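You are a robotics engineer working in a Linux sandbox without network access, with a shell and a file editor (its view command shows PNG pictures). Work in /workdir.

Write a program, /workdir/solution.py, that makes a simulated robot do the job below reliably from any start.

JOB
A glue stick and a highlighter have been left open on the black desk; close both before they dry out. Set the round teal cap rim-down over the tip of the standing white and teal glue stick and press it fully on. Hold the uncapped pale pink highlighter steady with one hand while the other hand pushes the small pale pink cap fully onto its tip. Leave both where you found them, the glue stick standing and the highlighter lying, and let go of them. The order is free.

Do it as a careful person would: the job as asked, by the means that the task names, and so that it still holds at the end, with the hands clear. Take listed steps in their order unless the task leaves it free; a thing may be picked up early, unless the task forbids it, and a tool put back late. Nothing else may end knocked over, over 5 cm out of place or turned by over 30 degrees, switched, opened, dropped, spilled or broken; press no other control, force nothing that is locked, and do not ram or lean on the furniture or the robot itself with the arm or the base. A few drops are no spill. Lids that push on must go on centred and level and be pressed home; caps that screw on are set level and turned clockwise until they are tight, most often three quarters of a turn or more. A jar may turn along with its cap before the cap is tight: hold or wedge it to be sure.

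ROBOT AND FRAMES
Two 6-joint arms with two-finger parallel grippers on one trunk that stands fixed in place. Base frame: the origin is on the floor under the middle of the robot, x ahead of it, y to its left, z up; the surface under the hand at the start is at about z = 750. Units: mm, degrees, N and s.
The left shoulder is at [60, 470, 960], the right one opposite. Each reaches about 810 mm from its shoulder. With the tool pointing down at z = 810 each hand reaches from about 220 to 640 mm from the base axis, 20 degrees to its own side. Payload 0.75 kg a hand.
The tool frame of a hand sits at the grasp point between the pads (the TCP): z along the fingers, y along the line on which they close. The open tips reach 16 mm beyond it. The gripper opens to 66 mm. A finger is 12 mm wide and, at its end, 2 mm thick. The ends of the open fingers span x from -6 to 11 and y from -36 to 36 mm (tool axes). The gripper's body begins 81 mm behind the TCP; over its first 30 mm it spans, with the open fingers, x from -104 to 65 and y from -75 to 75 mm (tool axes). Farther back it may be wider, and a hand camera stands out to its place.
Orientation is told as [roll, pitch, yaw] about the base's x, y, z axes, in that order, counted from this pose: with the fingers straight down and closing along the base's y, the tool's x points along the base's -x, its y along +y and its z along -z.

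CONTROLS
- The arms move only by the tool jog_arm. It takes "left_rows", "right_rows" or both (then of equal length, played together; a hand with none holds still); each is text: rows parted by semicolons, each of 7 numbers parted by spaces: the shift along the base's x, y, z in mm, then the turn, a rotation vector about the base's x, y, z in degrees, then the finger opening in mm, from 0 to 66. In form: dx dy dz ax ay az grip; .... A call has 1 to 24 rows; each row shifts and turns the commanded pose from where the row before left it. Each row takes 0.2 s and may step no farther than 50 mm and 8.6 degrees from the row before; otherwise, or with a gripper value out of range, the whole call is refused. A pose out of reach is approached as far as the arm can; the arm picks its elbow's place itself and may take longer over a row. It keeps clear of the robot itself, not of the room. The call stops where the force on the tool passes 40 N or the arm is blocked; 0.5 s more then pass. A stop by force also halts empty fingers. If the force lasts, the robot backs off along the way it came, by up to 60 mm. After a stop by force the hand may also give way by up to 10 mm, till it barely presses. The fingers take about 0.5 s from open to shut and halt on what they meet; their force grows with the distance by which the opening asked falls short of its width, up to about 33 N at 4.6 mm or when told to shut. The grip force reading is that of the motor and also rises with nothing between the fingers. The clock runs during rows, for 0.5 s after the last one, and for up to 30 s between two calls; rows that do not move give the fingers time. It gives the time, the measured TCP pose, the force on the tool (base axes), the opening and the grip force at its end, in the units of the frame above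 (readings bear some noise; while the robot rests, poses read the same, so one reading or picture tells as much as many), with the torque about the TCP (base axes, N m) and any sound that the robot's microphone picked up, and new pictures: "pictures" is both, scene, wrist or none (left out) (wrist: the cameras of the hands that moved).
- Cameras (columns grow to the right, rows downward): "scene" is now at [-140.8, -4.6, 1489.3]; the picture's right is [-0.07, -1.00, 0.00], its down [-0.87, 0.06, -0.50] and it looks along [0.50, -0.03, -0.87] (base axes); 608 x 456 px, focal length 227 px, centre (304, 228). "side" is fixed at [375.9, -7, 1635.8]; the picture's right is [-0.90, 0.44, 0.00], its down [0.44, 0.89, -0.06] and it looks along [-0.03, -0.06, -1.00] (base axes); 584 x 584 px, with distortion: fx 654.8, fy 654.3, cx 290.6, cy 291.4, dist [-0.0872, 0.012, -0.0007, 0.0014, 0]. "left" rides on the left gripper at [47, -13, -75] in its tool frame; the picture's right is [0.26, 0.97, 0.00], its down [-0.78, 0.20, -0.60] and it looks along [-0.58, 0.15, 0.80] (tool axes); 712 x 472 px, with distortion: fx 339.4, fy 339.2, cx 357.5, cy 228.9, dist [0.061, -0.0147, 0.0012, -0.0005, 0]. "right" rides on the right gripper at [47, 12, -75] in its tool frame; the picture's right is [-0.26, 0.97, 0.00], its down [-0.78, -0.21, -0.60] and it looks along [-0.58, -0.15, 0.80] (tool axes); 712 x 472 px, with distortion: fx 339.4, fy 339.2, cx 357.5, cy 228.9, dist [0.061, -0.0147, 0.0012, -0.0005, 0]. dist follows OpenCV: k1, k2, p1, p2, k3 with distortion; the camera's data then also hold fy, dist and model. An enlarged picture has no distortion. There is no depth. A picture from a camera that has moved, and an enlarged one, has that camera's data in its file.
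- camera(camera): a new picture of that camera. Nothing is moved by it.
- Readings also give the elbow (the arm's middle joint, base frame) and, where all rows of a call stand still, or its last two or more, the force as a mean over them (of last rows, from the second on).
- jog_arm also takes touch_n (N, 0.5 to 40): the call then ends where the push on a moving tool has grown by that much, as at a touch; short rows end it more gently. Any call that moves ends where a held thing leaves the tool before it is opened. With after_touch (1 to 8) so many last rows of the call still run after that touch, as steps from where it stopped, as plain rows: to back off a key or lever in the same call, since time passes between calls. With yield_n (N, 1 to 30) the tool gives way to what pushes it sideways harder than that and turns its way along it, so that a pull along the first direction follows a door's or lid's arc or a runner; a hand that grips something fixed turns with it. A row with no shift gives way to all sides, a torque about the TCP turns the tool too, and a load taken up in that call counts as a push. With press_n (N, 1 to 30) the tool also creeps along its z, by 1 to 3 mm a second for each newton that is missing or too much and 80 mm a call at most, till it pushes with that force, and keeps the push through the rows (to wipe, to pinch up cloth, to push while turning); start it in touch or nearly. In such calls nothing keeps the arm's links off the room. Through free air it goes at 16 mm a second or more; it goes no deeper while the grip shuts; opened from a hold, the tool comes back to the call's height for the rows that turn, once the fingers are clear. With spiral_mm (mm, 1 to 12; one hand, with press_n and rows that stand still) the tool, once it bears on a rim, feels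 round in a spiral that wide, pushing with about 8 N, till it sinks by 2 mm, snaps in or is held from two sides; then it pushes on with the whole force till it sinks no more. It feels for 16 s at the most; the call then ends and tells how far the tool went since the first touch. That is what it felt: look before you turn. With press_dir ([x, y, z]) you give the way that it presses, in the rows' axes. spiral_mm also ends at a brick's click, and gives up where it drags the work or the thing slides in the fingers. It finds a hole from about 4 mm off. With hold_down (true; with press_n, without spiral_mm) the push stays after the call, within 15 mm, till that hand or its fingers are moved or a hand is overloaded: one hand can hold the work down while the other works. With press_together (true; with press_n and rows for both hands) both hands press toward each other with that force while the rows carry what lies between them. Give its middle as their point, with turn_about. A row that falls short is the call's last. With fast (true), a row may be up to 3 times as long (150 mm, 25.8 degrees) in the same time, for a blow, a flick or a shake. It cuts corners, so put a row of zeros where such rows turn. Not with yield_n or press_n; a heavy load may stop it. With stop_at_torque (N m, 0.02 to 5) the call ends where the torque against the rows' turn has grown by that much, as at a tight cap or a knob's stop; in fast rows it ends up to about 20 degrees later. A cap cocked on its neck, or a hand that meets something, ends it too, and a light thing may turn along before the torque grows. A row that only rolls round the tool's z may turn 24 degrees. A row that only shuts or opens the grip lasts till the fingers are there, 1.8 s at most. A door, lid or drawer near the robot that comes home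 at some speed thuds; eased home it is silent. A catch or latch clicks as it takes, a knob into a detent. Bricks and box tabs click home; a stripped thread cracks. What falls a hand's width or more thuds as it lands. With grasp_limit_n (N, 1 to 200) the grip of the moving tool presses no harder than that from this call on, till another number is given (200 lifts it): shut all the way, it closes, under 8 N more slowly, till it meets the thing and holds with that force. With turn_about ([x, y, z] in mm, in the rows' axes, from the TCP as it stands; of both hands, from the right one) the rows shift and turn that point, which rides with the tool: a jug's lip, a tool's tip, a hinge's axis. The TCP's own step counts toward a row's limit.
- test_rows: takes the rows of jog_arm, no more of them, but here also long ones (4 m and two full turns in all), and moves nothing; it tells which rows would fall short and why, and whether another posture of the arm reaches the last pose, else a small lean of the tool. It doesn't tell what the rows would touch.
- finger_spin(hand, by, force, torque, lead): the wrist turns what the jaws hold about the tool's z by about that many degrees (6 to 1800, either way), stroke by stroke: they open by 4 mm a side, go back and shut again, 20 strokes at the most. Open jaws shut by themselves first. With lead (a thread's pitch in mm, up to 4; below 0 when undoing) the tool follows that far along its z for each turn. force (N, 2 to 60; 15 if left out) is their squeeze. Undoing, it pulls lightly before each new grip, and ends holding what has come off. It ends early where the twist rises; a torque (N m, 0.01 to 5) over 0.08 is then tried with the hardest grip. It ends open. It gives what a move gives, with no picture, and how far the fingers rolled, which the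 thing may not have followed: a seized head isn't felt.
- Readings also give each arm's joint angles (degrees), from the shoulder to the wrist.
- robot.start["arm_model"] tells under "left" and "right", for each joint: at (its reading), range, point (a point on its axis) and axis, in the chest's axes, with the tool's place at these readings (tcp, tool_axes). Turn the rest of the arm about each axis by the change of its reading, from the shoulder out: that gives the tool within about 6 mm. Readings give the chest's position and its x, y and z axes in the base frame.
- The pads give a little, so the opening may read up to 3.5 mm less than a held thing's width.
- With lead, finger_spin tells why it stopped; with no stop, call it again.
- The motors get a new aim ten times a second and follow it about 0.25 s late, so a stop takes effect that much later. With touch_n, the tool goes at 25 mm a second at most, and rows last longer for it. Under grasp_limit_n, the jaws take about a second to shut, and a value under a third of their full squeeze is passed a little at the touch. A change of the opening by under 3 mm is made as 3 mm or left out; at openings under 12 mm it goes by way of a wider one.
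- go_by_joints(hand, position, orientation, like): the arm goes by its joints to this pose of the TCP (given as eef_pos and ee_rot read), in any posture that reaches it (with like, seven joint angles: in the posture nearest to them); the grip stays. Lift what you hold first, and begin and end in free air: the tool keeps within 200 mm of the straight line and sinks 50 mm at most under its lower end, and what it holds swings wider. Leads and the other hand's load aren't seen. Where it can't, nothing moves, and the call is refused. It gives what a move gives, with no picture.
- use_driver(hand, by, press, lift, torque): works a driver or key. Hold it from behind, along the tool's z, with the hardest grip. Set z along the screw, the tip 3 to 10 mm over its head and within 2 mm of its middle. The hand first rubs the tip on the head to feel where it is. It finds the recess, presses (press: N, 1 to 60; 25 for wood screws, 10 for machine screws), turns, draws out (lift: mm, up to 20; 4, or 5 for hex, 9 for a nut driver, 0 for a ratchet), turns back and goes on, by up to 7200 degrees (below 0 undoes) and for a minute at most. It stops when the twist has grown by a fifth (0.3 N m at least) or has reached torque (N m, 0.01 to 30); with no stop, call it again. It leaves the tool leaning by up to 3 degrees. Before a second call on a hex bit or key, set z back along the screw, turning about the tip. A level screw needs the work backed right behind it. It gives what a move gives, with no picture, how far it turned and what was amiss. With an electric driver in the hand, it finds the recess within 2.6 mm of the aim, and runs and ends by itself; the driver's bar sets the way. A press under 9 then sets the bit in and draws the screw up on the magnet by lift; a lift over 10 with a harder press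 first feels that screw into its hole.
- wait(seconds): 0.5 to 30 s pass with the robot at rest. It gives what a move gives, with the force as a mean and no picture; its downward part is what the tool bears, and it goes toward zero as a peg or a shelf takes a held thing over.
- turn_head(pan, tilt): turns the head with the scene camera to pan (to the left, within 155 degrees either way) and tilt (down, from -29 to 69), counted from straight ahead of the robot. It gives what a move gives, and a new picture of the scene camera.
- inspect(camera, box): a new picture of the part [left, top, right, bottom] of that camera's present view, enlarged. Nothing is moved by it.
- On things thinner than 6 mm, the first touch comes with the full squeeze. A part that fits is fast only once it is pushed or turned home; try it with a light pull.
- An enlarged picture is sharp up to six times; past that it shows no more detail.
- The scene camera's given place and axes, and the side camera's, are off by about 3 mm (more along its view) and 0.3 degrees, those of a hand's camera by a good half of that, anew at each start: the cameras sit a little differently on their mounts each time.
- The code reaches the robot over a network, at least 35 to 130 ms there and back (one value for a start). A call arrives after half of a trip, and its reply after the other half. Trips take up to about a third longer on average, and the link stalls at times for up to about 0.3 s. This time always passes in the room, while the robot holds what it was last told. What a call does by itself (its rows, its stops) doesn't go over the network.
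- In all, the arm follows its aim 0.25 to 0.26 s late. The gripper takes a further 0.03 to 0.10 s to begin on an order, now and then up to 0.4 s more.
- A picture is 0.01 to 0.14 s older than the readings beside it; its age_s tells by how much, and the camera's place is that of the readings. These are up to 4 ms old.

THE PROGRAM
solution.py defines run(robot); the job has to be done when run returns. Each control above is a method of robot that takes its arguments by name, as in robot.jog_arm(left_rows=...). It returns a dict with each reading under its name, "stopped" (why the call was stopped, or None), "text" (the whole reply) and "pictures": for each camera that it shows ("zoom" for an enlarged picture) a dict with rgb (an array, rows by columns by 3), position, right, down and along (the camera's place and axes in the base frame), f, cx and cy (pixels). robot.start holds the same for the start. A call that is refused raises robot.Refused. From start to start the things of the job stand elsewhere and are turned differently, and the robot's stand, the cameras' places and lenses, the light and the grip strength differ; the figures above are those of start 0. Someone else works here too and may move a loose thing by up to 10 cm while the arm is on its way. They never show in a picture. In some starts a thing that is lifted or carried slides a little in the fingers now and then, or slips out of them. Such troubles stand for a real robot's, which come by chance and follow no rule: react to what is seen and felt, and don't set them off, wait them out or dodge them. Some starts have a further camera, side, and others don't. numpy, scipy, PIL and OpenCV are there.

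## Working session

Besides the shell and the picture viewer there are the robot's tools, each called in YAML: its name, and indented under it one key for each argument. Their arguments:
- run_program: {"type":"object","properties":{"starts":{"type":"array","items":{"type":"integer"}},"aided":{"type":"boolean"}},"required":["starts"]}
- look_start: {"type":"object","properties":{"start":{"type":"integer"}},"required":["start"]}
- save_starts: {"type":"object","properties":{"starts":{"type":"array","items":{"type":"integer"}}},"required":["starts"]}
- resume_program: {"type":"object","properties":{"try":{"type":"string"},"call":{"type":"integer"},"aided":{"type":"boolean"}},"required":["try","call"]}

Start 0 reads:
clock: 0.0
left_eef_pos: [345.5, 77.9, 1025.4]
left_ee_rot: [0.6, 0.5, -0.1]
left_contact_force: [-0.1, 0.0, 0.6]
left_ft_torque: [0.01, -0.03, -0.01]
left_finger_gap: 66.0
left_gripper_force: 0.0
left_joint angles: [53.9, 27.0, 0.0, 58.3, 0.1, 95.6, 53.8]
left_elbow: [171.1, 317.0, 1199.9]
right_eef_pos: [307.3, -176.9, 1106.3]
right_ee_rot: [-0.5, 0.3, 0.0]
right_contact_force: [0.1, 0.2, 0.2]
right_ft_torque: [-0.02, 0.02, 0.02]
right_finger_gap: 66.0
right_gripper_force: 0.1
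right_joint angles: [49.9, 6.0, 0.0, 73.7, 0.0, 100.9, 49.8]
right_elbow: [117.9, -401.1, 1252.0]
chest position: [-0.0, 0.1, 960.2]
chest axes: [[1.0, 0.0, 0.0], [0.0, 1.0, 0.0], [0.0, 0.0, 1.0]]
head pan, tilt: [-3.9, 60.2]
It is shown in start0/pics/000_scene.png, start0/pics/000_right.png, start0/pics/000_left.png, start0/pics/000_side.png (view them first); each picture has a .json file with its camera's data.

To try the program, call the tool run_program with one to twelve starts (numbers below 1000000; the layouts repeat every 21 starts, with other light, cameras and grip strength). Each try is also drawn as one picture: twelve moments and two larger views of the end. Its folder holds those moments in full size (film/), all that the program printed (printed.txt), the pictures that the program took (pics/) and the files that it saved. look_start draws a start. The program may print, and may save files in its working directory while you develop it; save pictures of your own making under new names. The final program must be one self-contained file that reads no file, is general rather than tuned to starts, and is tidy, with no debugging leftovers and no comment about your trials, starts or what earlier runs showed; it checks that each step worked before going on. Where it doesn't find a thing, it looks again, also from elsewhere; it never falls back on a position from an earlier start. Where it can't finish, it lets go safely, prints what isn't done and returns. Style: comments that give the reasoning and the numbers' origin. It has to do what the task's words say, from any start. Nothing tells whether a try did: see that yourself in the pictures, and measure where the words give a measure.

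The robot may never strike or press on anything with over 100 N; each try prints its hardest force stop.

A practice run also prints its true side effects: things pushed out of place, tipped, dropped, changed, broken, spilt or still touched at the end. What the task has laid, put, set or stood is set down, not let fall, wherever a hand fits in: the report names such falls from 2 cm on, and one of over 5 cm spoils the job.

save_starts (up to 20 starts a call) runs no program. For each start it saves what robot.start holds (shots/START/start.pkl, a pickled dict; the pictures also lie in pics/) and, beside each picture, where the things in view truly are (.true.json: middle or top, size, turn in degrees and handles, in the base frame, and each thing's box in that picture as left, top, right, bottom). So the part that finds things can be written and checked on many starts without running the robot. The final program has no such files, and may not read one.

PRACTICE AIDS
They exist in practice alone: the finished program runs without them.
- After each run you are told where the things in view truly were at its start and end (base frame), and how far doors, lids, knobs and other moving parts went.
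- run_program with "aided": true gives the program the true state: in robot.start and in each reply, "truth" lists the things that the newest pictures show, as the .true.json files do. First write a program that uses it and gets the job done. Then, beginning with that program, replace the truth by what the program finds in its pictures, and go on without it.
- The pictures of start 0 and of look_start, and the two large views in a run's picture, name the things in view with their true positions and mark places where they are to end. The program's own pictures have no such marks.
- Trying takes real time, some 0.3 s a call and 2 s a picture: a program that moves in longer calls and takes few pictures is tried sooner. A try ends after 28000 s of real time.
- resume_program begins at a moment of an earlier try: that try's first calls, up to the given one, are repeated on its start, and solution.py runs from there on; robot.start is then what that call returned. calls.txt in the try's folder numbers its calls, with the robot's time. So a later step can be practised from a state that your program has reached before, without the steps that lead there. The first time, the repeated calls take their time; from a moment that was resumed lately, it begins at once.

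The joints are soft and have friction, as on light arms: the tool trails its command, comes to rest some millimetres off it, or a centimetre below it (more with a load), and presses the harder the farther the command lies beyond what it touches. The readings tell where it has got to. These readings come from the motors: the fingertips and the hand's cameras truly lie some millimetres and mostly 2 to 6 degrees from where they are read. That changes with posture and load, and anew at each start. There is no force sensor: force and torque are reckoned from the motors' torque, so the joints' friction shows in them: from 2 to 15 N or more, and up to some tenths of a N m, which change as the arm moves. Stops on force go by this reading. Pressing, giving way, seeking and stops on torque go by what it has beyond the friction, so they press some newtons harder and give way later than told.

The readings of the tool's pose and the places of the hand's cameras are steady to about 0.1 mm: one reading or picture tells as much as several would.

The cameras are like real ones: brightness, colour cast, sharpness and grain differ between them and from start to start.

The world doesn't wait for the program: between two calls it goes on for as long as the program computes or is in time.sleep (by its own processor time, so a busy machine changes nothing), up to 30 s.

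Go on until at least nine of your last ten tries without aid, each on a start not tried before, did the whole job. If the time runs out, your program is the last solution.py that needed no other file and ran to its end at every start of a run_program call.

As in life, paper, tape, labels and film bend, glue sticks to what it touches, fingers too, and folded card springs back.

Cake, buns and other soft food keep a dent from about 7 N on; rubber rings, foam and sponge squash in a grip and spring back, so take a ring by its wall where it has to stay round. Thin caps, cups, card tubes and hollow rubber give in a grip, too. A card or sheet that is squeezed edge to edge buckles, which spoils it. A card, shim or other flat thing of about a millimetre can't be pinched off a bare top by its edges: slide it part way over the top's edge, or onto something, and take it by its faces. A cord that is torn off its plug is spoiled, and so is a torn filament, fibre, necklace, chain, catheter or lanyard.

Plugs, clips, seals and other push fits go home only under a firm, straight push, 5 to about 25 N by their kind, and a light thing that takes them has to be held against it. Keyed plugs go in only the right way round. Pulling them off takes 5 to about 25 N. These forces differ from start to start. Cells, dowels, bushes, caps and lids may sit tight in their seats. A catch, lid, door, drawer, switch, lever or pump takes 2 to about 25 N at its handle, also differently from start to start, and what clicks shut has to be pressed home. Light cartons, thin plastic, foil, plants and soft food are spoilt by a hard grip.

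```bash
cd /workdir; ls -laR . | head -50; for f in start0/pics/*.json; do echo $f; cat $f; echo; done; nproc; python3 -c "import cv2, scipy, numpy, sys; print(cv2.__version__, scipy.__version__, numpy.__version__, sys.version)"
```

```text
.:
total 16
drwxr-xr-x  4 agent agent 4096 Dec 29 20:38 .
drwxr-xr-x 22 root  root  4096 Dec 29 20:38 ..
drwxr-xr-x  2 agent agent 4096 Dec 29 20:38 pics
drwxr-xr-x  3 agent agent 4096 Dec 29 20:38 start0

./pics:
total 8
drwxr-xr-x 2 agent agent 4096 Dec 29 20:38 .
drwxr-xr-x 4 agent agent 4096 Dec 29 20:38 ..

./start0:
total 12
drwxr-xr-x 3 agent agent 4096 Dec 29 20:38 .
drwxr-xr-x 4 agent agent 4096 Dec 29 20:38 ..
drwxr-xr-x 2 agent agent 4096 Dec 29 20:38 pics

./start0/pics:
total 1860
drwxr-xr-x 2 agent agent   4096 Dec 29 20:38 .
drwxr-xr-x 3 agent agent   4096 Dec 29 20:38 ..
-rw-r--r-- 1 agent agent    271 Jan  1  1970 000_left.json
-rw-r--r-- 1 agent agent 439960 Jan  1  1970 000_left.png
-rw-r--r-- 1 agent agent    274 Jan  1  1970 000_right.json
-rw-r--r-- 1 agent agent 556167 Jan  1  1970 000_right.png
-rw-r--r-- 1 agent agent    195 Jan  1  1970 000_scene.json
-rw-r--r-- 1 agent agent 370885 Jan  1  1970 000_scene.png
-rw-r--r-- 1 agent agent    272 Jan  1  1970 000_side.json
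-rw-r--r-- 1 agent agent 504390 Jan  1  1970 000_side.png
start0/pics/000_left.json
{"position": [299.6, 65.6, 1100.7], "right": [-0.254, 0.9671, 0.0127], "down": [0.781, 0.1973, 0.5926], "along": [0.5705, 0.1604, -0.8054], "f": 339.4, "cx": 357.5, "cy": 228.9, "fy": 339.2, "dist": [0.061, -0.0147, 0.0012, -0.0005, 0], "model": "radial", "age_s": 0.099}
start0/pics/000_right.json
{"position": [261.2, -163.8, 1181.5], "right": [0.2554, 0.9668, -0.0094], "down": [0.7789, -0.2, 0.5943], "along": [0.5727, -0.1591, -0.8042], "f": 339.4, "cx": 357.5, "cy": 228.9, "fy": 339.2, "dist": [0.061, -0.0147, 0.0012, -0.0005, 0], "model": "radial", "age_s": 0.068}
start0/pics/000_scene.json
{"position": [-140.8, -4.6, 1489.3], "right": [-0.0685, -0.9977, 0.0], "down": [-0.866, 0.0594, -0.4965], "along": [0.4953, -0.034, -0.8681], "f": 227.2, "cx": 304.0, "cy": 228.0, "age_s": 0.071}
start0/pics/000_side.json
{"position": [375.9, -7.0, 1635.8], "right": [-0.8962, 0.4436, 0.0], "down": [0.4427, 0.8945, -0.0629], "along": [-0.0279, -0.0564, -0.998], "f": 654.8, "cx": 290.6, "cy": 291.4, "fy": 654.3, "dist": [-0.0872, 0.012, -0.0007, 0.0014, 0], "model": "radial", "age_s": 0.073}
2
4.12.0 1.16.1 2.3.5 3.13.15 (main, Aug  5 2026, 12:25:43) [GCC 15.3.0]
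```

View /workdir/start0/pics/000_scene.png

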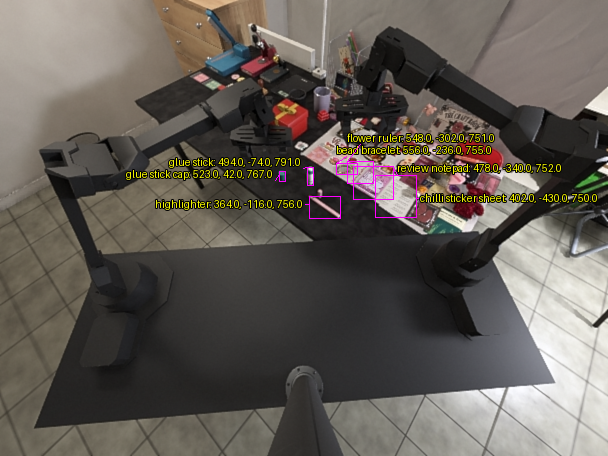

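View /workdir/start0/pics/000_right.png

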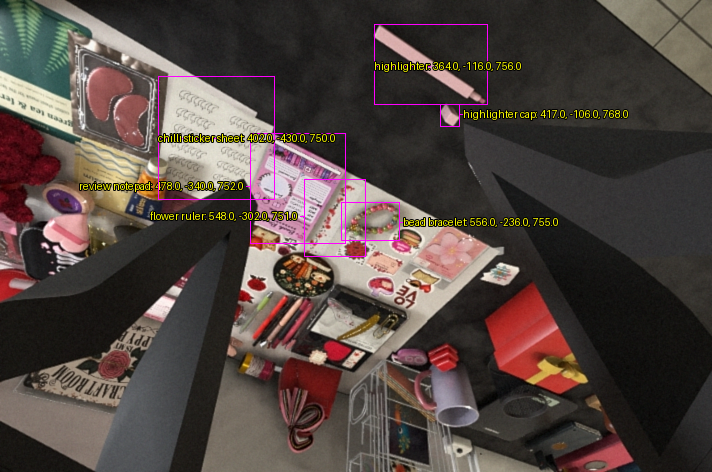

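View /workdir/start0/pics/000_left.png

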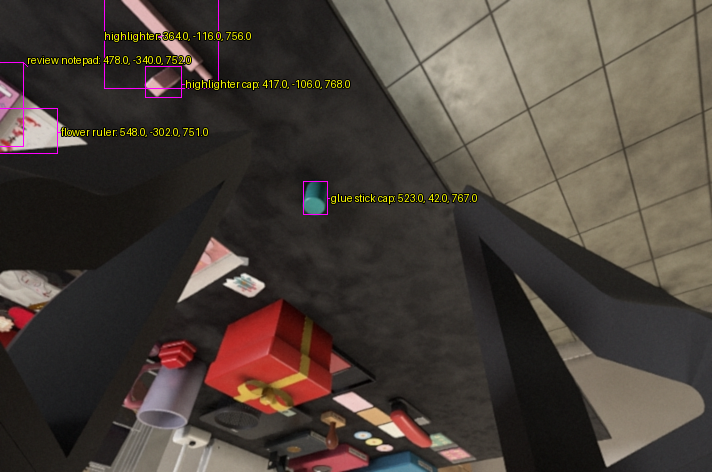

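View /workdir/start0/pics/000_side.png

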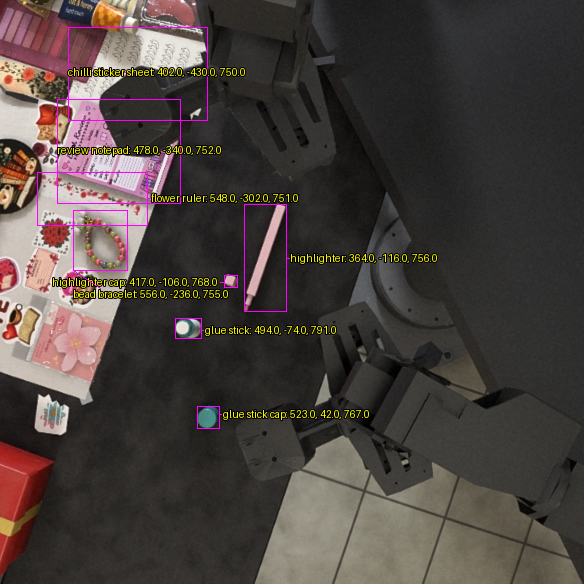

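save_starts:
  starts: [0,1,2,3,4,5,6,7,8,9,10,11,12,13,14,15,16,17,18,19]

```text
shots/0: start.pkl, pics/000_scene.true.json, pics/000_right.true.json, pics/000_left.true.json, pics/000_side.true.json
shots/1: start.pkl, pics/000_scene.true.json, pics/000_right.true.json, pics/000_left.true.json, pics/000_side.true.json
shots/2: start.pkl, pics/000_scene.true.json, pics/000_right.true.json, pics/000_left.true.json, pics/000_side.true.json
shots/3: start.pkl, pics/000_scene.true.json, pics/000_right.true.json, pics/000_left.true.json, pics/000_side.true.json
shots/4: start.pkl, pics/000_scene.true.json, pics/000_right.true.json, pics/000_left.true.json, pics/000_side.true.json
shots/5: start.pkl, pics/000_scene.true.json, pics/000_right.true.json, pics/000_left.true.json, pics/000_side.true.json
shots/6: start.pkl, pics/000_scene.true.json, pics/000_right.true.json, pics/000_left.true.json, pics/000_side.true.json
shots/7: start.pkl, pics/000_scene.true.json, pics/000_right.true.json, pics/000_left.true.json, pics/000_side.true.json
shots/8: start.pkl, pics/000_scene.true.json, pics/000_right.true.json, pics/000_left.true.json, pics/000_side.true.json
shots/9: start.pkl, pics/000_scene.true.json, pics/000_right.true.json, pics/000_left.true.json, pics/000_side.true.json
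shots/10: start.pkl, pics/000_scene.true.json, pics/000_right.true.json, pics/000_left.true.json, pics/000_side.true.json
shots/11: start.pkl, pics/000_scene.true.json, pics/000_right.true.json, pics/000_left.true.json, pics/000_side.true.json
shots/12: start.pkl, pics/000_scene.true.json, pics/000_right.true.json, pics/000_left.true.json, pics/000_side.true.json
shots/13: start.pkl, pics/000_scene.true.json, pics/000_right.true.json, pics/000_left.true.json, pics/000_side.true.json
shots/14: start.pkl, pics/000_scene.true.json, pics/000_right.true.json, pics/000_left.true.json, pics/000_side.true.json
shots/15: start.pkl, pics/000_scene.true.json, pics/000_right.true.json, pics/000_left.true.json, pics/000_side.true.json
shots/16: start.pkl, pics/000_scene.true.json, pics/000_right.true.json, pics/000_left.true.json, pics/000_side.true.json
shots/17: start.pkl, pics/000_scene.true.json, pics/000_right.true.json, pics/000_left.true.json, pics/000_side.true.json
shots/18: start.pkl, pics/000_scene.true.json, pics/000_right.true.json, pics/000_left.true.json, pics/000_side.true.json
shots/19: start.pkl, pics/000_scene.true.json, pics/000_right.true.json, pics/000_left.true.json, pics/000_side.true.json
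```

```bash
cd /workdir; ls -R shots | head -40; cat shots/0/pics/*side*.true.json
```

```text
shots:
0
1
10
11
12
13
14
15
16
17
18
19
2
3
4
5
6
7
8
9

shots/0:
pics
start.pkl

shots/0/pics:
000_left.json
000_left.png
000_left.true.json
000_right.json
000_right.png
000_right.true.json
000_scene.json
000_scene.png
000_scene.true.json
000_side.json
000_side.png
000_side.true.json

{"time_s": 0.0, "things": [{"name": "glue stick", "centre": [494.0, -74.0, 791.0], "size": [24.0, 24.0, 82.0], "yaw": 92.0, "tilt": 0, "foot_top_z": [750.0, 832.0], "box": [175, 318, 201, 338]}, {"name": "highlighter", "centre": [364.0, -116.0, 756.0], "size": [12.0, 12.0, 151.0], "yaw": -45.0, "tilt": 90, "foot_top_z": [750.0, 762.0], "box": [244, 204, 286, 311]}, {"name": "glue stick cap", "centre": [523.0, 42.0, 767.0], "size": [25.0, 25.0, 35.0], "yaw": -135.0, "tilt": 0, "foot_top_z": [750.0, 785.0], "box": [197, 406, 219, 428]}, {"name": "highlighter cap", "centre": [417.0, -106.0, 768.0], "size": [12.0, 12.0, 36.0], "yaw": -135.0, "tilt": 0, "foot_top_z": [750.0, 786.0], "box": [224, 275, 237, 287]}, {"name": "review notepad", "centre": [478.0, -340.0, 752.0], "size": [105.0, 149.0, 5.0], "yaw": -134.0, "tilt": 0, "foot_top_z": [750.0, 755.0], "box": [57, 99, 180, 203]}, {"name": "bead bracelet", "centre": [556.0, -236.0, 755.0], "size": [66.0, 80.0, 10.0], "yaw": -135.0, "tilt": 0, "foot_top_z": [750.0, 760.0], "box": [73, 210, 127, 270]}, {"name": "chilli sticker sheet", "centre": [402.0, -430.0, 750.0], "corners": [[424.0, -537.0, 750.0], [510.0, -448.0, 750.0], [381.0, -324.0, 750.0], [295.0, -413.0, 751.0]], "top_z": 752.0, "own_corners": [[381.0, -324.0, 750.0], [295.0, -413.0, 751.0], [424.0, -537.0, 750.0], [510.0, -448.0, 750.0]], "lies_open": 1.0, "box": [68, 27, 207, 120]}, {"name":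 "flower ruler", "centre": [548.0, -302.0, 751.0], "size": [30.0, 170.0, 2.0], "yaw": -134.0, "tilt": 0, "foot_top_z": [750.0, 751.0], "box": [37, 172, 147, 225]}]}
```

save_starts:
  starts: [20,21,22,23,24,25,26,27,28,29,30,31,32,33,34,35,36,37,38,39]

```text
shots/20: start.pkl, pics/000_scene.true.json, pics/000_right.true.json, pics/000_left.true.json, pics/000_side.true.json
shots/21: start.pkl, pics/000_scene.true.json, pics/000_right.true.json, pics/000_left.true.json, pics/000_side.true.json
shots/22: start.pkl, pics/000_scene.true.json, pics/000_right.true.json, pics/000_left.true.json, pics/000_side.true.json
shots/23: start.pkl, pics/000_scene.true.json, pics/000_right.true.json, pics/000_left.true.json, pics/000_side.true.json
shots/24: start.pkl, pics/000_scene.true.json, pics/000_right.true.json, pics/000_left.true.json, pics/000_side.true.json
shots/25: start.pkl, pics/000_scene.true.json, pics/000_right.true.json, pics/000_left.true.json, pics/000_side.true.json
shots/26: start.pkl, pics/000_scene.true.json, pics/000_right.true.json, pics/000_left.true.json, pics/000_side.true.json
shots/27: start.pkl, pics/000_scene.true.json, pics/000_right.true.json, pics/000_left.true.json, pics/000_side.true.json
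shots/28: start.pkl, pics/000_scene.true.json, pics/000_right.true.json, pics/000_left.true.json, pics/000_side.true.json
shots/29: start.pkl, pics/000_scene.true.json, pics/000_right.true.json, pics/000_left.true.json, pics/000_side.true.json
shots/30: start.pkl, pics/000_scene.true.json, pics/000_right.true.json, pics/000_left.true.json, pics/000_side.true.json
shots/31: start.pkl, pics/000_scene.true.json, pics/000_right.true.json, pics/000_left.true.json, pics/000_side.true.json
shots/32: start.pkl, pics/000_scene.true.json, pics/000_right.true.json, pics/000_left.true.json, pics/000_side.true.json
shots/33: start.pkl, pics/000_scene.true.json, pics/000_right.true.json, pics/000_left.true.json, pics/000_side.true.json
shots/34: start.pkl, pics/000_scene.true.json, pics/000_right.true.json, pics/000_left.true.json, pics/000_side.true.json
shots/35: start.pkl, pics/000_scene.true.json, pics/000_right.true.json, pics/000_left.true.json, pics/000_side.true.json
shots/36: start.pkl, pics/000_scene.true.json, pics/000_right.true.json, pics/000_left.true.json, pics/000_side.true.json
shots/37: start.pkl, pics/000_scene.true.json, pics/000_right.true.json, pics/000_left.true.json, pics/000_side.true.json
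shots/38: start.pkl, pics/000_scene.true.json, pics/000_right.true.json, pics/000_left.true.json, pics/000_side.true.json
shots/39: start.pkl, pics/000_scene.true.json, pics/000_right.true.json, pics/000_left.true.json, pics/000_side.true.json
```

```bash
cd /workdir; cat > ls_truth.py <<'E'
import json,glob,pickle,os
import numpy as np
for s in range(40):
    if not os.path.exists(f'shots/{s}'): continue
    T={}
    for f in glob.glob(f'shots/{s}/pics/*.true.json'):
        for t in json.load(open(f))['things']: T[t['name']]=t
    st=pickle.load(open(f'shots/{s}/start.pkl','rb'))
    print(s, list(st['pictures']), st['left_eef_pos'], st['right_eef_pos'], st.get('head pan, tilt'))
    for n in ['glue stick','glue stick cap','highlighter','highlighter cap']:
        t=T.get(n)
        print('    ',n, t and (t['centre'],t['size'],t['yaw'],t['tilt']))
E
python3 ls_truth.py; python3 -c "
import pickle
st=pickle.load(open('shots/0/start.pkl','rb'))
for k,v in st.items():
    if k!='pictures': print(k,repr(v))
print({k:{a:(b if a!='rgb' else b.shape) for a,b in v.items()} for k,v in st['pictures'].items()})
"
```

```text
0 ['scene', 'right', 'left', 'side'] [345.5, 77.9, 1025.4] [307.3, -176.9, 1106.3] [-3.9, 60.2]
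     glue stick ([494.0, -74.0, 791.0], [24.0, 24.0, 82.0], 92.0, 0)
     glue stick cap ([523.0, 42.0, 767.0], [25.0, 25.0, 35.0], -135.0, 0)
     highlighter ([364.0, -116.0, 756.0], [12.0, 12.0, 151.0], -45.0, 90)
     highlighter cap ([417.0, -106.0, 768.0], [12.0, 12.0, 36.0], -135.0, 0)
1 ['scene', 'right', 'left', 'side'] [332.8, 120.5, 982.7] [308.5, -174.3, 1063.1] [7.6, 52.6]
     glue stick ([454.0, -28.0, 791.0], [24.0, 24.0, 82.0], 95.0, 0)
     glue stick cap ([488.0, 78.0, 767.0], [25.0, 25.0, 35.0], -135.0, 0)
     highlighter ([329.0, -81.0, 756.0], [12.0, 12.0, 151.0], -45.0, 90)
     highlighter cap ([382.0, -71.0, 768.0], [12.0, 12.0, 36.0], -135.0, 0)
2 ['scene', 'right', 'left', 'side'] [344.5, 83.1, 1036.3] [356.6, -217.3, 1019.2] [6.0, 50.9]
     glue stick ([570.0, -66.0, 791.0], [24.0, 24.0, 82.0], -123.0, 0)
     glue stick cap ([523.0, 42.0, 767.0], [25.0, 25.0, 35.0], -135.0, 0)
     highlighter ([364.0, -116.0, 756.0], [12.0, 12.0, 151.0], -45.0, 90)
     highlighter cap ([417.0, -106.0, 768.0], [12.0, 12.0, 36.0], -135.0, 0)
3 ['scene', 'right', 'left', 'side'] [349.0, 57.2, 1001.7] [295.7, -195.7, 1110.4] [8.8, 55.8]
     glue stick ([465.0, -106.0, 791.0], [24.0, 24.0, 82.0], 4.0, 0)
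     glue stick cap ([488.0, 7.0, 767.0], [25.0, 25.0, 35.0], -135.0, 0)
     highlighter ([329.0, -152.0, 756.0], [12.0, 12.0, 151.0], -45.0, 90)
     highlighter cap ([382.0, -141.0, 768.0], [12.0, 12.0, 36.0], -135.0, 0)
4 ['scene', 'right', 'left', 'side'] [325.5, 140.7, 1006.2] [331.0, -124.9, 982.7] [-19.0, 46.0]
     glue stick ([418.0, 16.0, 791.0], [24.0, 24.0, 82.0], 38.0, 0)
     glue stick cap ([523.0, 43.0, 767.0], [25.0, 25.0, 35.0], -135.0, 0)
     highlighter ([364.0, -116.0, 756.0], [12.0, 12.0, 151.0], -45.0, 90)
     highlighter cap ([417.0, -106.0, 768.0], [12.0, 12.0, 36.0], -135.0, 0)
5 ['scene', 'right', 'left', 'side'] [331.4, 125.4, 982.7] [334.8, -114.8, 1010.9] [-3.9, 52.3]
     glue stick ([469.0, 9.0, 791.0], [24.0, 24.0, 82.0], 88.0, 0)
     glue stick cap ([488.0, 78.0, 767.0], [25.0, 25.0, 35.0], -135.0, 0)
     highlighter ([329.0, -81.0, 756.0], [12.0, 12.0, 151.0], -45.0, 90)
     highlighter cap ([382.0, -71.0, 768.0], [12.0, 12.0, 36.0], -135.0, 0)
6 ['scene', 'right', 'left', 'side'] [333.0, 121.6, 1034.4] [383.5, -166.5, 982.7] [-28.6, 58.2]
     glue stick ([324.0, -20.0, 791.0], [24.0, 24.0, 82.0], -61.0, 0)
     glue stick cap ([453.0, 43.0, 767.0], [25.0, 25.0, 35.0], -135.0, 0)
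     highlighter ([294.0, -116.0, 756.0], [12.0, 12.0, 151.0], -45.0, 90)
     highlighter cap ([347.0, -106.0, 768.0], [12.0, 12.0, 36.0], -135.0, 0)
7 ['scene', 'right', 'left', 'side'] [334.5, 116.3, 982.6] [334.6, -115.5, 983.5] [-15.7, 55.5]
     glue stick ([396.0, -3.0, 791.0], [24.0, 24.0, 82.0], -84.0, 0)
     glue stick cap ([417.0, 78.0, 767.0], [25.0, 25.0, 35.0], -135.0, 0)
     highlighter ([258.0, -81.0, 756.0], [12.0, 12.0, 151.0], -45.0, 90)
     highlighter cap ([311.0, -71.0, 768.0], [12.0, 12.0, 36.0], -135.0, 0)
8 ['scene', 'right', 'left', 'side'] [343.6, 86.2, 982.1] [312.1, -167.6, 1097.2] [-26.5, 47.4]
     glue stick ([436.0, -18.0, 791.0], [24.0, 24.0, 82.0], 130.0, 0)
     glue stick cap ([523.0, 43.0, 767.0], [25.0, 25.0, 35.0], -135.0, 0)
     highlighter ([364.0, -116.0, 756.0], [12.0, 12.0, 151.0], -45.0, 90)
     highlighter cap ([417.0, -106.0, 768.0], [12.0, 12.0, 36.0], -135.0, 0)
9 ['scene', 'right', 'left', 'side'] [262.5, 122.3, 1081.9] [374.2, -187.4, 1021.9] [-3.6, 62.3]
     glue stick ([531.0, -23.0, 791.0], [24.0, 24.0, 82.0], -115.0, 0)
     glue stick cap ([488.0, 78.0, 767.0], [25.0, 25.0, 35.0], -135.0, 0)
     highlighter ([329.0, -81.0, 756.0], [12.0, 12.0, 151.0], -45.0, 90)
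     highlighter cap ([382.0, -71.0, 768.0], [12.0, 12.0, 36.0], -135.0, 0)
10 ['scene', 'right', 'left', 'side'] [331.4, 125.1, 1013.9] [314.7, -163.1, 1062.0] [-23.7, 60.4]
     glue stick ([393.0, 37.0, 791.0], [24.0, 24.0, 82.0], -98.0, 0)
     glue stick cap ([523.0, 43.0, 767.0], [25.0, 25.0, 35.0], -135.0, 0)
     highlighter ([364.0, -116.0, 756.0], [12.0, 12.0, 151.0], -45.0, 90)
     highlighter cap ([417.0, -106.0, 768.0], [12.0, 12.0, 36.0], -135.0, 0)
11 ['scene', 'right', 'left', 'side'] [338.3, 105.1, 981.7] [322.8, -145.4, 1024.6] [-1.0, 57.2]
     glue stick ([462.0, -43.0, 791.0], [24.0, 24.0, 82.0], 136.0, 0)
     glue stick cap ([488.0, 78.0, 767.0], [25.0, 25.0, 35.0], -135.0, 0)
     highlighter ([329.0, -81.0, 756.0], [12.0, 12.0, 151.0], -45.0, 90)
     highlighter cap ([382.0, -71.0, 768.0], [12.0, 12.0, 36.0], -135.0, 0)
12 ['scene', 'right', 'left', 'side'] [304.2, 182.3, 1104.7] [386.9, -157.6, 982.2] [-0.9, 51.1]
     glue stick ([392.0, 69.0, 791.0], [24.0, 24.0, 82.0], -122.0, 0)
     glue stick cap ([488.0, 78.0, 767.0], [25.0, 25.0, 35.0], -135.0, 0)
     highlighter ([329.0, -81.0, 756.0], [12.0, 12.0, 151.0], -45.0, 90)
     highlighter cap ([382.0, -71.0, 768.0], [12.0, 12.0, 36.0], -135.0, 0)
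13 ['scene', 'right', 'left', 'side'] [333.5, 119.1, 982.5] [377.1, -181.7, 1011.4] [-14.9, 62.5]
     glue stick ([542.0, -9.0, 791.0], [24.0, 24.0, 82.0], -37.0, 0)
     glue stick cap ([523.0, 42.0, 767.0], [25.0, 25.0, 35.0], -135.0, 0)
     highlighter ([364.0, -116.0, 756.0], [12.0, 12.0, 151.0], -45.0, 90)
     highlighter cap ([417.0, -106.0, 768.0], [12.0, 12.0, 36.0], -135.0, 0)
14 ['scene', 'right', 'left', 'side'] [284.7, 55.7, 1044.9] [320.3, -150.9, 1052.4] [9.7, 62.8]
     glue stick ([388.0, -28.0, 791.0], [24.0, 24.0, 82.0], 164.0, 0)
     glue stick cap ([488.0, 7.0, 767.0], [25.0, 25.0, 35.0], -135.0, 0)
     highlighter ([329.0, -152.0, 756.0], [12.0, 12.0, 151.0], -45.0, 90)
     highlighter cap ([382.0, -141.0, 768.0], [12.0, 12.0, 36.0], -135.0, 0)
15 ['scene', 'right', 'left', 'side'] [318.9, 154.5, 1062.5] [332.6, -121.3, 1035.8] [-7.6, 64.5]
     glue stick ([449.0, 107.0, 791.0], [24.0, 24.0, 82.0], -169.0, 0)
     glue stick cap ([488.0, 78.0, 767.0], [25.0, 25.0, 35.0], -135.0, 0)
     highlighter ([329.0, -81.0, 756.0], [12.0, 12.0, 151.0], -45.0, 90)
     highlighter cap ([382.0, -71.0, 768.0], [12.0, 12.0, 36.0], -135.0, 0)
16 ['scene', 'right', 'left', 'side'] [376.1, 182.8, 1010.1] [337.3, -106.9, 1006.8] [14.6, 61.6]
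     glue stick ([380.0, 44.0, 791.0], [24.0, 24.0, 82.0], 20.0, 0)
     glue stick cap ([488.0, 78.0, 767.0], [25.0, 25.0, 35.0], -135.0, 0)
     highlighter ([329.0, -81.0, 756.0], [12.0, 12.0, 151.0], -45.0, 90)
     highlighter cap ([382.0, -71.0, 768.0], [12.0, 12.0, 36.0], -135.0, 0)
17 ['scene', 'right', 'left', 'side'] [260.5, 128.0, 1088.7] [334.9, -114.7, 1006.3] [16.5, 51.2]
     glue stick ([358.0, 13.0, 791.0], [24.0, 24.0, 82.0], 108.0, 0)
     glue stick cap ([488.0, 78.0, 767.0], [25.0, 25.0, 35.0], -135.0, 0)
     highlighter ([329.0, -81.0, 756.0], [12.0, 12.0, 151.0], -45.0, 90)
     highlighter cap ([382.0, -71.0, 768.0], [12.0, 12.0, 36.0], -135.0, 0)
18 ['scene', 'right', 'left', 'side'] [333.7, 118.0, 983.0] [362.9, -208.8, 1035.1] [-22.1, 51.5]
     glue stick ([375.0, 18.0, 791.0], [24.0, 24.0, 82.0], -151.0, 0)
     glue stick cap ([523.0, 43.0, 767.0], [25.0, 25.0, 35.0], -135.0, 0)
     highlighter ([364.0, -116.0, 756.0], [12.0, 12.0, 151.0], -45.0, 90)
     highlighter cap ([417.0, -106.0, 768.0], [12.0, 12.0, 36.0], -135.0, 0)
19 ['scene', 'right', 'left', 'side'] [325.8, 139.2, 1021.9] [263.5, -121.3, 1092.5] [-5.9, 64.2]
     glue stick ([445.0, 59.0, 791.0], [24.0, 24.0, 82.0], -36.0, 0)
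     glue stick cap ([523.0, 42.0, 767.0], [25.0, 25.0, 35.0], -135.0, 0)
     highlighter ([364.0, -116.0, 756.0], [12.0, 12.0, 151.0], -45.0, 90)
     highlighter cap ([417.0, -106.0, 768.0], [12.0, 12.0, 36.0], -135.0, 0)
20 ['scene', 'right', 'left', 'side'] [332.0, 123.4, 982.7] [380.2, -173.1, 982.8] [-7.3, 50.2]
     glue stick ([439.0, 67.0, 791.0], [24.0, 24.0, 82.0], 56.0, 0)
     glue stick cap ([523.0, 42.0, 767.0], [25.0, 25.0, 35.0], -135.0, 0)
     highlighter ([364.0, -116.0, 756.0], [12.0, 12.0, 151.0], -45.0, 90)
     highlighter cap ([417.0, -106.0, 768.0], [12.0, 12.0, 36.0], -135.0, 0)
21 ['scene', 'right', 'left', 'side'] [278.2, 82.1, 1065.9] [316.7, -159.0, 1055.8] [-15.5, 51.7]
     glue stick ([494.0, -74.0, 791.0], [24.0, 24.0, 82.0], 92.0, 0)
     glue stick cap ([523.0, 42.0, 767.0], [25.0, 25.0, 35.0], -135.0, 0)
     highlighter ([364.0, -116.0, 756.0], [12.0, 12.0, 151.0], -45.0, 90)
     highlighter cap ([417.0, -106.0, 768.0], [12.0, 12.0, 36.0], -135.0, 0)
22 ['scene', 'right', 'left', 'side'] [333.9, 116.9, 982.8] [311.7, -168.5, 1073.3] [14.9, 45.2]
     glue stick ([454.0, -28.0, 791.0], [24.0, 24.0, 82.0], 95.0, 0)
     glue stick cap ([488.0, 78.0, 767.0], [25.0, 25.0, 35.0], -135.0, 0)
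     highlighter ([329.0, -81.0, 756.0], [12.0, 12.0, 151.0], -45.0, 90)
     highlighter cap ([382.0, -71.0, 768.0], [12.0, 12.0, 36.0], -135.0, 0)
23 ['scene', 'right', 'left', 'side'] [277.9, 82.9, 1049.8] [317.1, -156.6, 1024.4] [13.6, 42.3]
     glue stick ([570.0, -66.0, 791.0], [24.0, 24.0, 82.0], -123.0, 0)
     glue stick cap ([523.0, 42.0, 767.0], [25.0, 25.0, 35.0], -135.0, 0)
     highlighter ([364.0, -116.0, 756.0], [12.0, 12.0, 151.0], -45.0, 90)
     highlighter cap ([417.0, -106.0, 768.0], [12.0, 12.0, 36.0], -135.0, 0)
24 ['scene', 'right', 'left', 'side'] [341.4, 91.9, 981.9] [341.8, -242.0, 1090.3] [-4.4, 52.0]
     glue stick ([465.0, -106.0, 791.0], [24.0, 24.0, 82.0], 4.0, 0)
     glue stick cap ([488.0, 7.0, 767.0], [25.0, 25.0, 35.0], -135.0, 0)
     highlighter ([329.0, -152.0, 756.0], [12.0, 12.0, 151.0], -45.0, 90)
     highlighter cap ([382.0, -141.0, 768.0], [12.0, 12.0, 36.0], -135.0, 0)
25 ['scene', 'right', 'left', 'side'] [324.4, 143.3, 1055.0] [382.7, -168.3, 983.1] [-23.5, 54.3]
     glue stick ([418.0, 16.0, 791.0], [24.0, 24.0, 82.0], 38.0, 0)
     glue stick cap ([523.0, 43.0, 767.0], [25.0, 25.0, 35.0], -135.0, 0)
     highlighter ([364.0, -116.0, 756.0], [12.0, 12.0, 151.0], -45.0, 90)
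     highlighter cap ([417.0, -106.0, 768.0], [12.0, 12.0, 36.0], -135.0, 0)
26 ['scene', 'right', 'left', 'side'] [272.0, 100.0, 1062.8] [316.1, -160.0, 1067.3] [6.9, 65.4]
     glue stick ([469.0, 9.0, 791.0], [24.0, 24.0, 82.0], 88.0, 0)
     glue stick cap ([488.0, 78.0, 767.0], [25.0, 25.0, 35.0], -135.0, 0)
     highlighter ([329.0, -81.0, 756.0], [12.0, 12.0, 151.0], -45.0, 90)
     highlighter cap ([382.0, -71.0, 768.0], [12.0, 12.0, 36.0], -135.0, 0)
27 ['scene', 'right', 'left', 'side'] [328.4, 134.4, 1047.5] [313.0, -166.1, 1095.8] [2.8, 52.1]
     glue stick ([324.0, -20.0, 791.0], [24.0, 24.0, 82.0], -61.0, 0)
     glue stick cap ([453.0, 43.0, 767.0], [25.0, 25.0, 35.0], -135.0, 0)
     highlighter ([294.0, -116.0, 756.0], [12.0, 12.0, 151.0], -45.0, 90)
     highlighter cap ([347.0, -106.0, 768.0], [12.0, 12.0, 36.0], -135.0, 0)
28 ['scene', 'right', 'left', 'side'] [265.4, 117.4, 1087.2] [333.0, -119.7, 983.3] [1.3, 57.1]
     glue stick ([396.0, -3.0, 791.0], [24.0, 24.0, 82.0], -84.0, 0)
     glue stick cap ([417.0, 78.0, 767.0], [25.0, 25.0, 35.0], -135.0, 0)
     highlighter ([258.0, -81.0, 756.0], [12.0, 12.0, 151.0], -45.0, 90)
     highlighter cap ([311.0, -71.0, 768.0], [12.0, 12.0, 36.0], -135.0, 0)
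29 ['scene', 'right', 'left', 'side'] [344.0, 85.6, 1034.4] [355.9, -219.1, 1027.6] [-6.6, 60.7]
     glue stick ([436.0, -18.0, 791.0], [24.0, 24.0, 82.0], 130.0, 0)
     glue stick cap ([523.0, 42.0, 767.0], [25.0, 25.0, 35.0], -135.0, 0)
     highlighter ([364.0, -116.0, 756.0], [12.0, 12.0, 151.0], -45.0, 90)
     highlighter cap ([417.0, -106.0, 768.0], [12.0, 12.0, 36.0], -135.0, 0)
30 ['scene', 'right', 'left', 'side'] [331.0, 124.8, 1004.1] [315.5, -161.2, 1105.9] [-21.0, 51.2]
     glue stick ([531.0, -23.0, 791.0], [24.0, 24.0, 82.0], -115.0, 0)
     glue stick cap ([488.0, 78.0, 767.0], [25.0, 25.0, 35.0], -135.0, 0)
     highlighter ([329.0, -81.0, 756.0], [12.0, 12.0, 151.0], -45.0, 90)
     highlighter cap ([382.0, -71.0, 768.0], [12.0, 12.0, 36.0], -135.0, 0)
31 ['scene', 'right', 'left', 'side'] [332.2, 123.0, 982.5] [378.3, -178.3, 1007.6] [-1.4, 53.3]
     glue stick ([393.0, 37.0, 791.0], [24.0, 24.0, 82.0], -98.0, 0)
     glue stick cap ([523.0, 42.0, 767.0], [25.0, 25.0, 35.0], -135.0, 0)
     highlighter ([364.0, -116.0, 756.0], [12.0, 12.0, 151.0], -45.0, 90)
     highlighter cap ([417.0, -106.0, 768.0], [12.0, 12.0, 36.0], -135.0, 0)
32 ['scene', 'right', 'left', 'side'] [336.5, 111.3, 1019.7] [269.9, -106.3, 1086.6] [-5.7, 48.2]
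     glue stick ([462.0, -43.0, 791.0], [24.0, 24.0, 82.0], 136.0, 0)
     glue stick cap ([488.0, 78.0, 767.0], [25.0, 25.0, 35.0], -135.0, 0)
     highlighter ([329.0, -81.0, 756.0], [12.0, 12.0, 151.0], -45.0, 90)
     highlighter cap ([382.0, -71.0, 768.0], [12.0, 12.0, 36.0], -135.0, 0)
33 ['scene', 'right', 'left', 'side'] [397.2, 200.5, 982.6] [386.2, -159.8, 982.5] [-17.0, 47.2]
     glue stick ([392.0, 69.0, 791.0], [24.0, 24.0, 82.0], -122.0, 0)
     glue stick cap ([488.0, 78.0, 767.0], [25.0, 25.0, 35.0], -135.0, 0)
     highlighter ([329.0, -81.0, 756.0], [12.0, 12.0, 151.0], -45.0, 90)
     highlighter cap ([382.0, -71.0, 768.0], [12.0, 12.0, 36.0], -135.0, 0)
34 ['scene', 'right', 'left', 'side'] [326.4, 137.6, 1018.5] [312.2, -168.2, 1084.6] [-18.7, 60.4]
     glue stick ([542.0, -9.0, 791.0], [24.0, 24.0, 82.0], -37.0, 0)
     glue stick cap ([523.0, 43.0, 767.0], [25.0, 25.0, 35.0], -135.0, 0)
     highlighter ([364.0, -116.0, 756.0], [12.0, 12.0, 151.0], -45.0, 90)
     highlighter cap ([417.0, -106.0, 768.0], [12.0, 12.0, 36.0], -135.0, 0)
35 ['scene', 'right', 'left', 'side'] [344.0, 83.9, 982.3] [314.5, -163.5, 1071.6] [13.8, 62.3]
     glue stick ([387.0, -28.0, 791.0], [24.0, 24.0, 82.0], 164.0, 0)
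     glue stick cap ([488.0, 7.0, 767.0], [25.0, 25.0, 35.0], -135.0, 0)
     highlighter ([329.0, -152.0, 756.0], [12.0, 12.0, 151.0], -45.0, 90)
     highlighter cap ([382.0, -141.0, 768.0], [12.0, 12.0, 36.0], -135.0, 0)
36 ['scene', 'right', 'left', 'side'] [297.2, 193.3, 1097.8] [338.0, -105.0, 1025.0] [6.9, 58.0]
     glue stick ([449.0, 107.0, 791.0], [24.0, 24.0, 82.0], -169.0, 0)
     glue stick cap ([488.0, 78.0, 767.0], [25.0, 25.0, 35.0], -135.0, 0)
     highlighter ([329.0, -81.0, 756.0], [12.0, 12.0, 151.0], -45.0, 90)
     highlighter cap ([382.0, -71.0, 768.0], [12.0, 12.0, 36.0], -135.0, 0)
37 ['scene', 'right', 'left', 'side'] [316.6, 159.6, 1042.2] [382.5, -168.5, 982.9] [-9.0, 51.6]
     glue stick ([380.0, 44.0, 791.0], [24.0, 24.0, 82.0], 20.0, 0)
     glue stick cap ([488.0, 78.0, 767.0], [25.0, 25.0, 35.0], -135.0, 0)
     highlighter ([329.0, -81.0, 756.0], [12.0, 12.0, 151.0], -45.0, 90)
     highlighter cap ([382.0, -71.0, 768.0], [12.0, 12.0, 36.0], -135.0, 0)
38 ['scene', 'right', 'left', 'side'] [312.0, 168.0, 1089.7] [379.7, -175.2, 982.7] [-0.3, 43.1]
     glue stick ([358.0, 13.0, 791.0], [24.0, 24.0, 82.0], 108.0, 0)
     glue stick cap ([488.0, 78.0, 767.0], [25.0, 25.0, 35.0], -135.0, 0)
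     highlighter ([329.0, -81.0, 756.0], [12.0, 12.0, 151.0], -45.0, 90)
     highlighter cap ([382.0, -71.0, 768.0], [12.0, 12.0, 36.0], -135.0, 0)
39 ['scene', 'right', 'left', 'side'] [329.4, 129.3, 1012.1] [313.7, -164.8, 1068.1] [-21.6, 50.6]
     glue stick ([375.0, 18.0, 791.0], [24.0, 24.0, 82.0], -151.0, 0)
     glue stick cap ([523.0, 43.0, 767.0], [25.0, 25.0, 35.0], -135.0, 0)
     highlighter ([364.0, -116.0, 756.0], [12.0, 12.0, 151.0], -45.0, 90)
     highlighter cap ([417.0, -106.0, 768.0], [12.0, 12.0, 36.0], -135.0, 0)
stopped None
text 'clock: 0.0\nleft_eef_pos: [345.5, 77.9, 1025.4]\nleft_ee_rot: [0.6, 0.5, -0.1]\nleft_contact_force: [-0.1, 0.0, 0.6]\nleft_ft_torque: [0.01, -0.03, -0.01]\nleft_finger_gap: 66.0\nleft_gripper_force: 0.0\nleft_joint angles: [53.9, 27.0, 0.0, 58.3, 0.1, 95.6, 53.8]\nleft_elbow: [171.1, 317.0, 1199.9]\nright_eef_pos: [307.3, -176.9, 1106.3]\nright_ee_rot: [-0.5, 0.3, 0.0]\nright_contact_force: [0.1, 0.2, 0.2]\nright_ft_torque: [-0.02, 0.02, 0.02]\nright_finger_gap: 66.0\nright_gripper_force: 0.1\nright_joint angles: [49.9, 6.0, 0.0, 73.7, 0.0, 100.9, 49.8]\nright_elbow: [117.9, -401.1, 1252.0]\nchest position: [-0.0, 0.1, 960.2]\nchest axes: [[1.0, 0.0, 0.0], [0.0, 1.0, 0.0], [0.0, 0.0, 1.0]]\nhead pan, tilt: [-3.9, 60.2]'
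clock 0.0
left_eef_pos [345.5, 77.9, 1025.4]
left_ee_rot [0.6, 0.5, -0.1]
left_contact_force [-0.1, 0.0, 0.6]
left_ft_torque [0.01, -0.03, -0.01]
left_finger_gap 66.0
left_gripper_force 0.0
left_joint angles [53.9, 27.0, 0.0, 58.3, 0.1, 95.6, 53.8]
left_elbow [171.1, 317.0, 1199.9]
right_eef_pos [307.3, -176.9, 1106.3]
right_ee_rot [-0.5, 0.3, 0.0]
right_contact_force [0.1, 0.2, 0.2]
right_ft_torque [-0.02, 0.02, 0.02]
right_finger_gap 66.0
right_gripper_force 0.1
right_joint angles [49.9, 6.0, 0.0, 73.7, 0.0, 100.9, 49.8]
right_elbow [117.9, -401.1, 1252.0]
chest position [-0.0, 0.1, 960.2]
chest axes [[1.0, 0.0, 0.0], [0.0, 1.0, 0.0], [0.0, 0.0, 1.0]]
head pan, tilt [-3.9, 60.2]
arm_model {'left': {'at': [53.95, 26.96, 0.0, 58.29, 0.05, 95.59, 53.79], 'range': [[-175.0, 175.0], [-104.0, 70.0], [0.0, 0.0], [2.0, 178.0], [-175.0, 175.0], [-105.0, 126.0], [-175.0, 175.0]], 'point': [[60.0, 470.0, -48.1], [60.0, 470.0, 0.0], [60.0, 470.0, 0.0], [171.3, 317.1, 240.4], [288.6, 156.0, 257.0], [347.2, 75.4, 265.3], [346.2, 76.6, 160.5]], 'axis': [[0.0, 0.0, -1.0], [0.8085, 0.5885, 0.0], [0.0, 0.0, 0.0], [0.8085, 0.5885, 0.0], [-0.5865, 0.8057, -0.0828], [0.8085, 0.5885, -0.0009], [0.0094, -0.0113, 0.9999]], 'slides': [False, False, False, False, False, False, False], 'tcp': [345.4, 77.7, 65.5], 'tool_axes': [[-1.0, 0.002, 0.0086], [0.0021, 0.9999, 0.0113], [-0.0086, 0.0113, -0.9999]]}, 'right': {'at': [49.89, 5.96, 0.0, 73.71, -0.02, 100.91, 49.82], 'range': [[-175.0, 175.0], [-104.0, 70.0], [0.0, 0.0], [2.0, 178.0], [-175.0, 175.0], [-105.0, 126.0], [-175.0, 175.0]], 'point': [[60.0, -470.0, -48.0], [60.0, -470.0, 0.0], [60.0, -470.0, 0.0], [118.2, -400.9, 292.2], [245.0, -250.4, 328.0], [308.4, -175.2, 346.0], [307.8, -176.0, 241.2]], 'axis': [[0.0, 0.0, 1.0], [-0.7648, 0.6443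, 0.0], [0.0, 0.0, 0.0], [-0.7648, 0.6443, 0.0], [0.6339, 0.7524, 0.1793], [-0.7647, 0.6444, -0.0004], [-0.0063, -0.0081, -0.9999]], 'slides': [False, False, False, False, False, False, False], 'tcp': [307.2, -176.8, 146.2], 'tool_axes': [[-1.0, -0.0003, 0.0055], [-0.0003, 1.0, -0.0081], [-0.0055, -0.0081, -1.0]]}}
{'scene': {'position': array([-140.8,   -4.6, 1489.3]), 'right': array([-0.0685, -0.9977,  0.    ]), 'down': array([-0.866 ,  0.0594, -0.4965]), 'along': array([ 0.4953, -0.034 , -0.8681]), 'f': 227.2, 'cx': 304.0, 'cy': 228.0, 'age_s': 0.071, 'rgb': (456, 608, 3)}, 'right': {'position': array([ 261.2, -163.8, 1181.5]), 'right': array([ 0.2554,  0.9668, -0.0094]), 'down': array([ 0.7789, -0.2   ,  0.5943]), 'along': array([ 0.5727, -0.1591, -0.8042]), 'f': 339.4, 'cx': 357.5, 'cy': 228.9, 'fy': 339.2, 'dist': array([ 0.061 , -0.0147,  0.0012, -0.0005,  0.    ]), 'model': 'radial', 'age_s': 0.068, 'rgb': (472, 712, 3)}, 'left': {'position': array([ 299.6,   65.6, 1100.7]), 'right': array([-0.254 ,  0.9671,  0.0127]), 'down': array([0.781 , 0.1973, 0.5926]), 'along': array([ 0.5705,  0.1604, -0.8054]), 'f': 339.4, 'cx': 357.5, 'cy': 228.9, 'fy': 339.2, 'dist': array([ 0.061 , -0.0147,  0.0012, -0.0005,  0.    ]), 'model': 'radial', 'age_s': 0.099, 'rgb': (472, 712, 3)}, 'side': {'position': array([ 375.9,   -7. , 1635.8]), 'right': array([-0.8962,  0.4436,  0.    ]), 'down': array([ 0.4427,  0.8945, -0.0629]), 'along': array([-0.0279, -0.0564, -0.998 ]), 'f': 654.8, 'cx': 290.6, 'cy': 291.4, 'fy': 654.3, 'dist': array([-0.0872,  0.012 , -0.0007,  0.0014,  0.    ]), 'model': 'radial', 'age_s': 0.073, 'rgb': (584, 584, 3)}}
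```

```bash
cd /workdir; mkdir -p my; cat > mont.py <<'E'
import pickle,sys,numpy as np,cv2
def mont(ims,cols,scale=1):
    ims=[cv2.resize(i,None,fx=scale,fy=scale,interpolation=cv2.INTER_AREA if scale<1 else cv2.INTER_CUBIC) for i in ims]
    h=max(i.shape[0] for i in ims); w=max(i.shape[1] for i in ims)
    rows=(len(ims)+cols-1)//cols
    M=np.zeros((rows*h,cols*w,3),np.uint8)
    for k,i in enumerate(ims):
        M[k//cols*h:k//cols*h+i.shape[0],k%cols*w:k%cols*w+i.shape[1]]=i
    return M
if __name__=='__main__':
    for cam in ['side','scene']:
        ims=[pickle.load(open(f'shots/{s}/start.pkl','rb'))['pictures'][cam]['rgb'][...,::-1].copy() for s in [1,2,3,6,7,9,12,15,22]]
        cv2.imwrite(f'my/m_{cam}.png',mont(ims,3,0.85))
E
python3 mont.py; python3 -c "
import pickle,numpy as np
for s in range(0,40,3):
    st=pickle.load(open(f'shots/{s}/start.pkl','rb'))
    print(s,[(k,np.round(v['position']).tolist(),v['f'],v['rgb'].shape[:2]) for k,v in st['pictures'].items()])
"
```

```text
0 [('scene', [-141.0, -5.0, 1489.0], 227.2, (456, 608)), ('right', [261.0, -164.0, 1182.0], 339.4, (472, 712)), ('left', [300.0, 66.0, 1101.0], 339.4, (472, 712)), ('side', [376.0, -7.0, 1636.0], 654.8, (584, 584))]
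3 [('scene', [-137.0, 11.0, 1495.0], 228.5, (456, 608)), ('right', [248.0, -183.0, 1186.0], 339.4, (472, 712)), ('left', [303.0, 43.0, 1077.0], 339.4, (472, 712)), ('side', [214.0, 64.0, 1614.0], 613.4, (584, 584))]
6 [('scene', [-147.0, -33.0, 1492.0], 254.4, (456, 608)), ('right', [336.0, -153.0, 1058.0], 339.4, (472, 712)), ('left', [286.0, 107.0, 1109.0], 339.4, (472, 712)), ('side', [61.0, -218.0, 1588.0], 659.7, (584, 584))]
9 [('scene', [-143.0, -4.0, 1487.0], 229.2, (456, 608)), ('right', [328.0, -175.0, 1098.0], 339.4, (472, 712)), ('left', [217.0, 109.0, 1157.0], 339.4, (472, 712)), ('side', [228.0, -23.0, 1669.0], 541.6, (584, 584))]
12 [('scene', [-131.0, -1.0, 1501.0], 308.9, (456, 608)), ('right', [340.0, -144.0, 1058.0], 339.4, (472, 712)), ('left', [256.0, 169.0, 1179.0], 339.4, (472, 712)), ('side', [329.0, 64.0, 1646.0], 594.5, (584, 584))]
15 [('scene', [-146.0, -8.0, 1485.0], 274.9, (456, 608)), ('right', [287.0, -108.0, 1111.0], 339.4, (472, 712)), ('left', [273.0, 143.0, 1137.0], 339.4, (472, 712)), ('side', [59.0, 2.0, 1635.0], 611.8, (584, 584))]
18 [('scene', [-137.0, -28.0, 1500.0], 235.4, (456, 608)), ('right', [316.0, -197.0, 1110.0], 339.4, (472, 712)), ('left', [288.0, 104.0, 1058.0], 339.4, (472, 712)), ('side', [-56.0, -237.0, 1921.0], 708.6, (584, 584))]
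21 [('scene', [-134.0, -20.0, 1500.0], 242.8, (456, 608)), ('right', [270.0, -145.0, 1131.0], 339.4, (472, 712)), ('left', [231.0, 68.0, 1141.0], 339.4, (472, 712)), ('side', [375.0, 31.0, 1633.0], 672.0, (584, 584))]
24 [('scene', [-132.0, -6.0, 1499.0], 291.6, (456, 608)), ('right', [296.0, -229.0, 1166.0], 339.4, (472, 712)), ('left', [295.0, 80.0, 1057.0], 339.4, (472, 712)), ('side', [44.0, -70.0, 1581.0], 588.8, (584, 584))]
27 [('scene', [-132.0, 4.0, 1499.0], 239.0, (456, 608)), ('right', [267.0, -153.0, 1172.0], 339.4, (472, 712)), ('left', [283.0, 122.0, 1122.0], 339.4, (472, 712)), ('side', [16.0, -189.0, 1591.0], 626.1, (584, 584))]
30 [('scene', [-136.0, -27.0, 1500.0], 304.2, (456, 608)), ('right', [268.0, -148.0, 1181.0], 339.4, (472, 712)), ('left', [284.0, 111.0, 1080.0], 339.4, (472, 712)), ('side', [372.0, 76.0, 1661.0], 596.2, (584, 584))]
33 [('scene', [-131.0, -23.0, 1506.0], 244.1, (456, 608)), ('right', [340.0, -148.0, 1058.0], 339.4, (472, 712)), ('left', [352.0, 188.0, 1058.0], 339.4, (472, 712)), ('side', [191.0, 2.0, 1635.0], 633.6, (584, 584))]
36 [('scene', [-139.0, 8.0, 1492.0], 254.0, (456, 608)), ('right', [291.0, -91.0, 1101.0], 339.4, (472, 712)), ('left', [250.0, 181.0, 1173.0], 339.4, (472, 712)), ('side', [107.0, -99.0, 1644.0], 568.8, (584, 584))]
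39 [('scene', [-136.0, -28.0, 1501.0], 287.5, (456, 608)), ('right', [268.0, -152.0, 1143.0], 339.4, (472, 712)), ('left', [283.0, 117.0, 1087.0], 339.4, (472, 712)), ('side', [425.0, -107.0, 1650.0], 656.4, (584, 584))]
```

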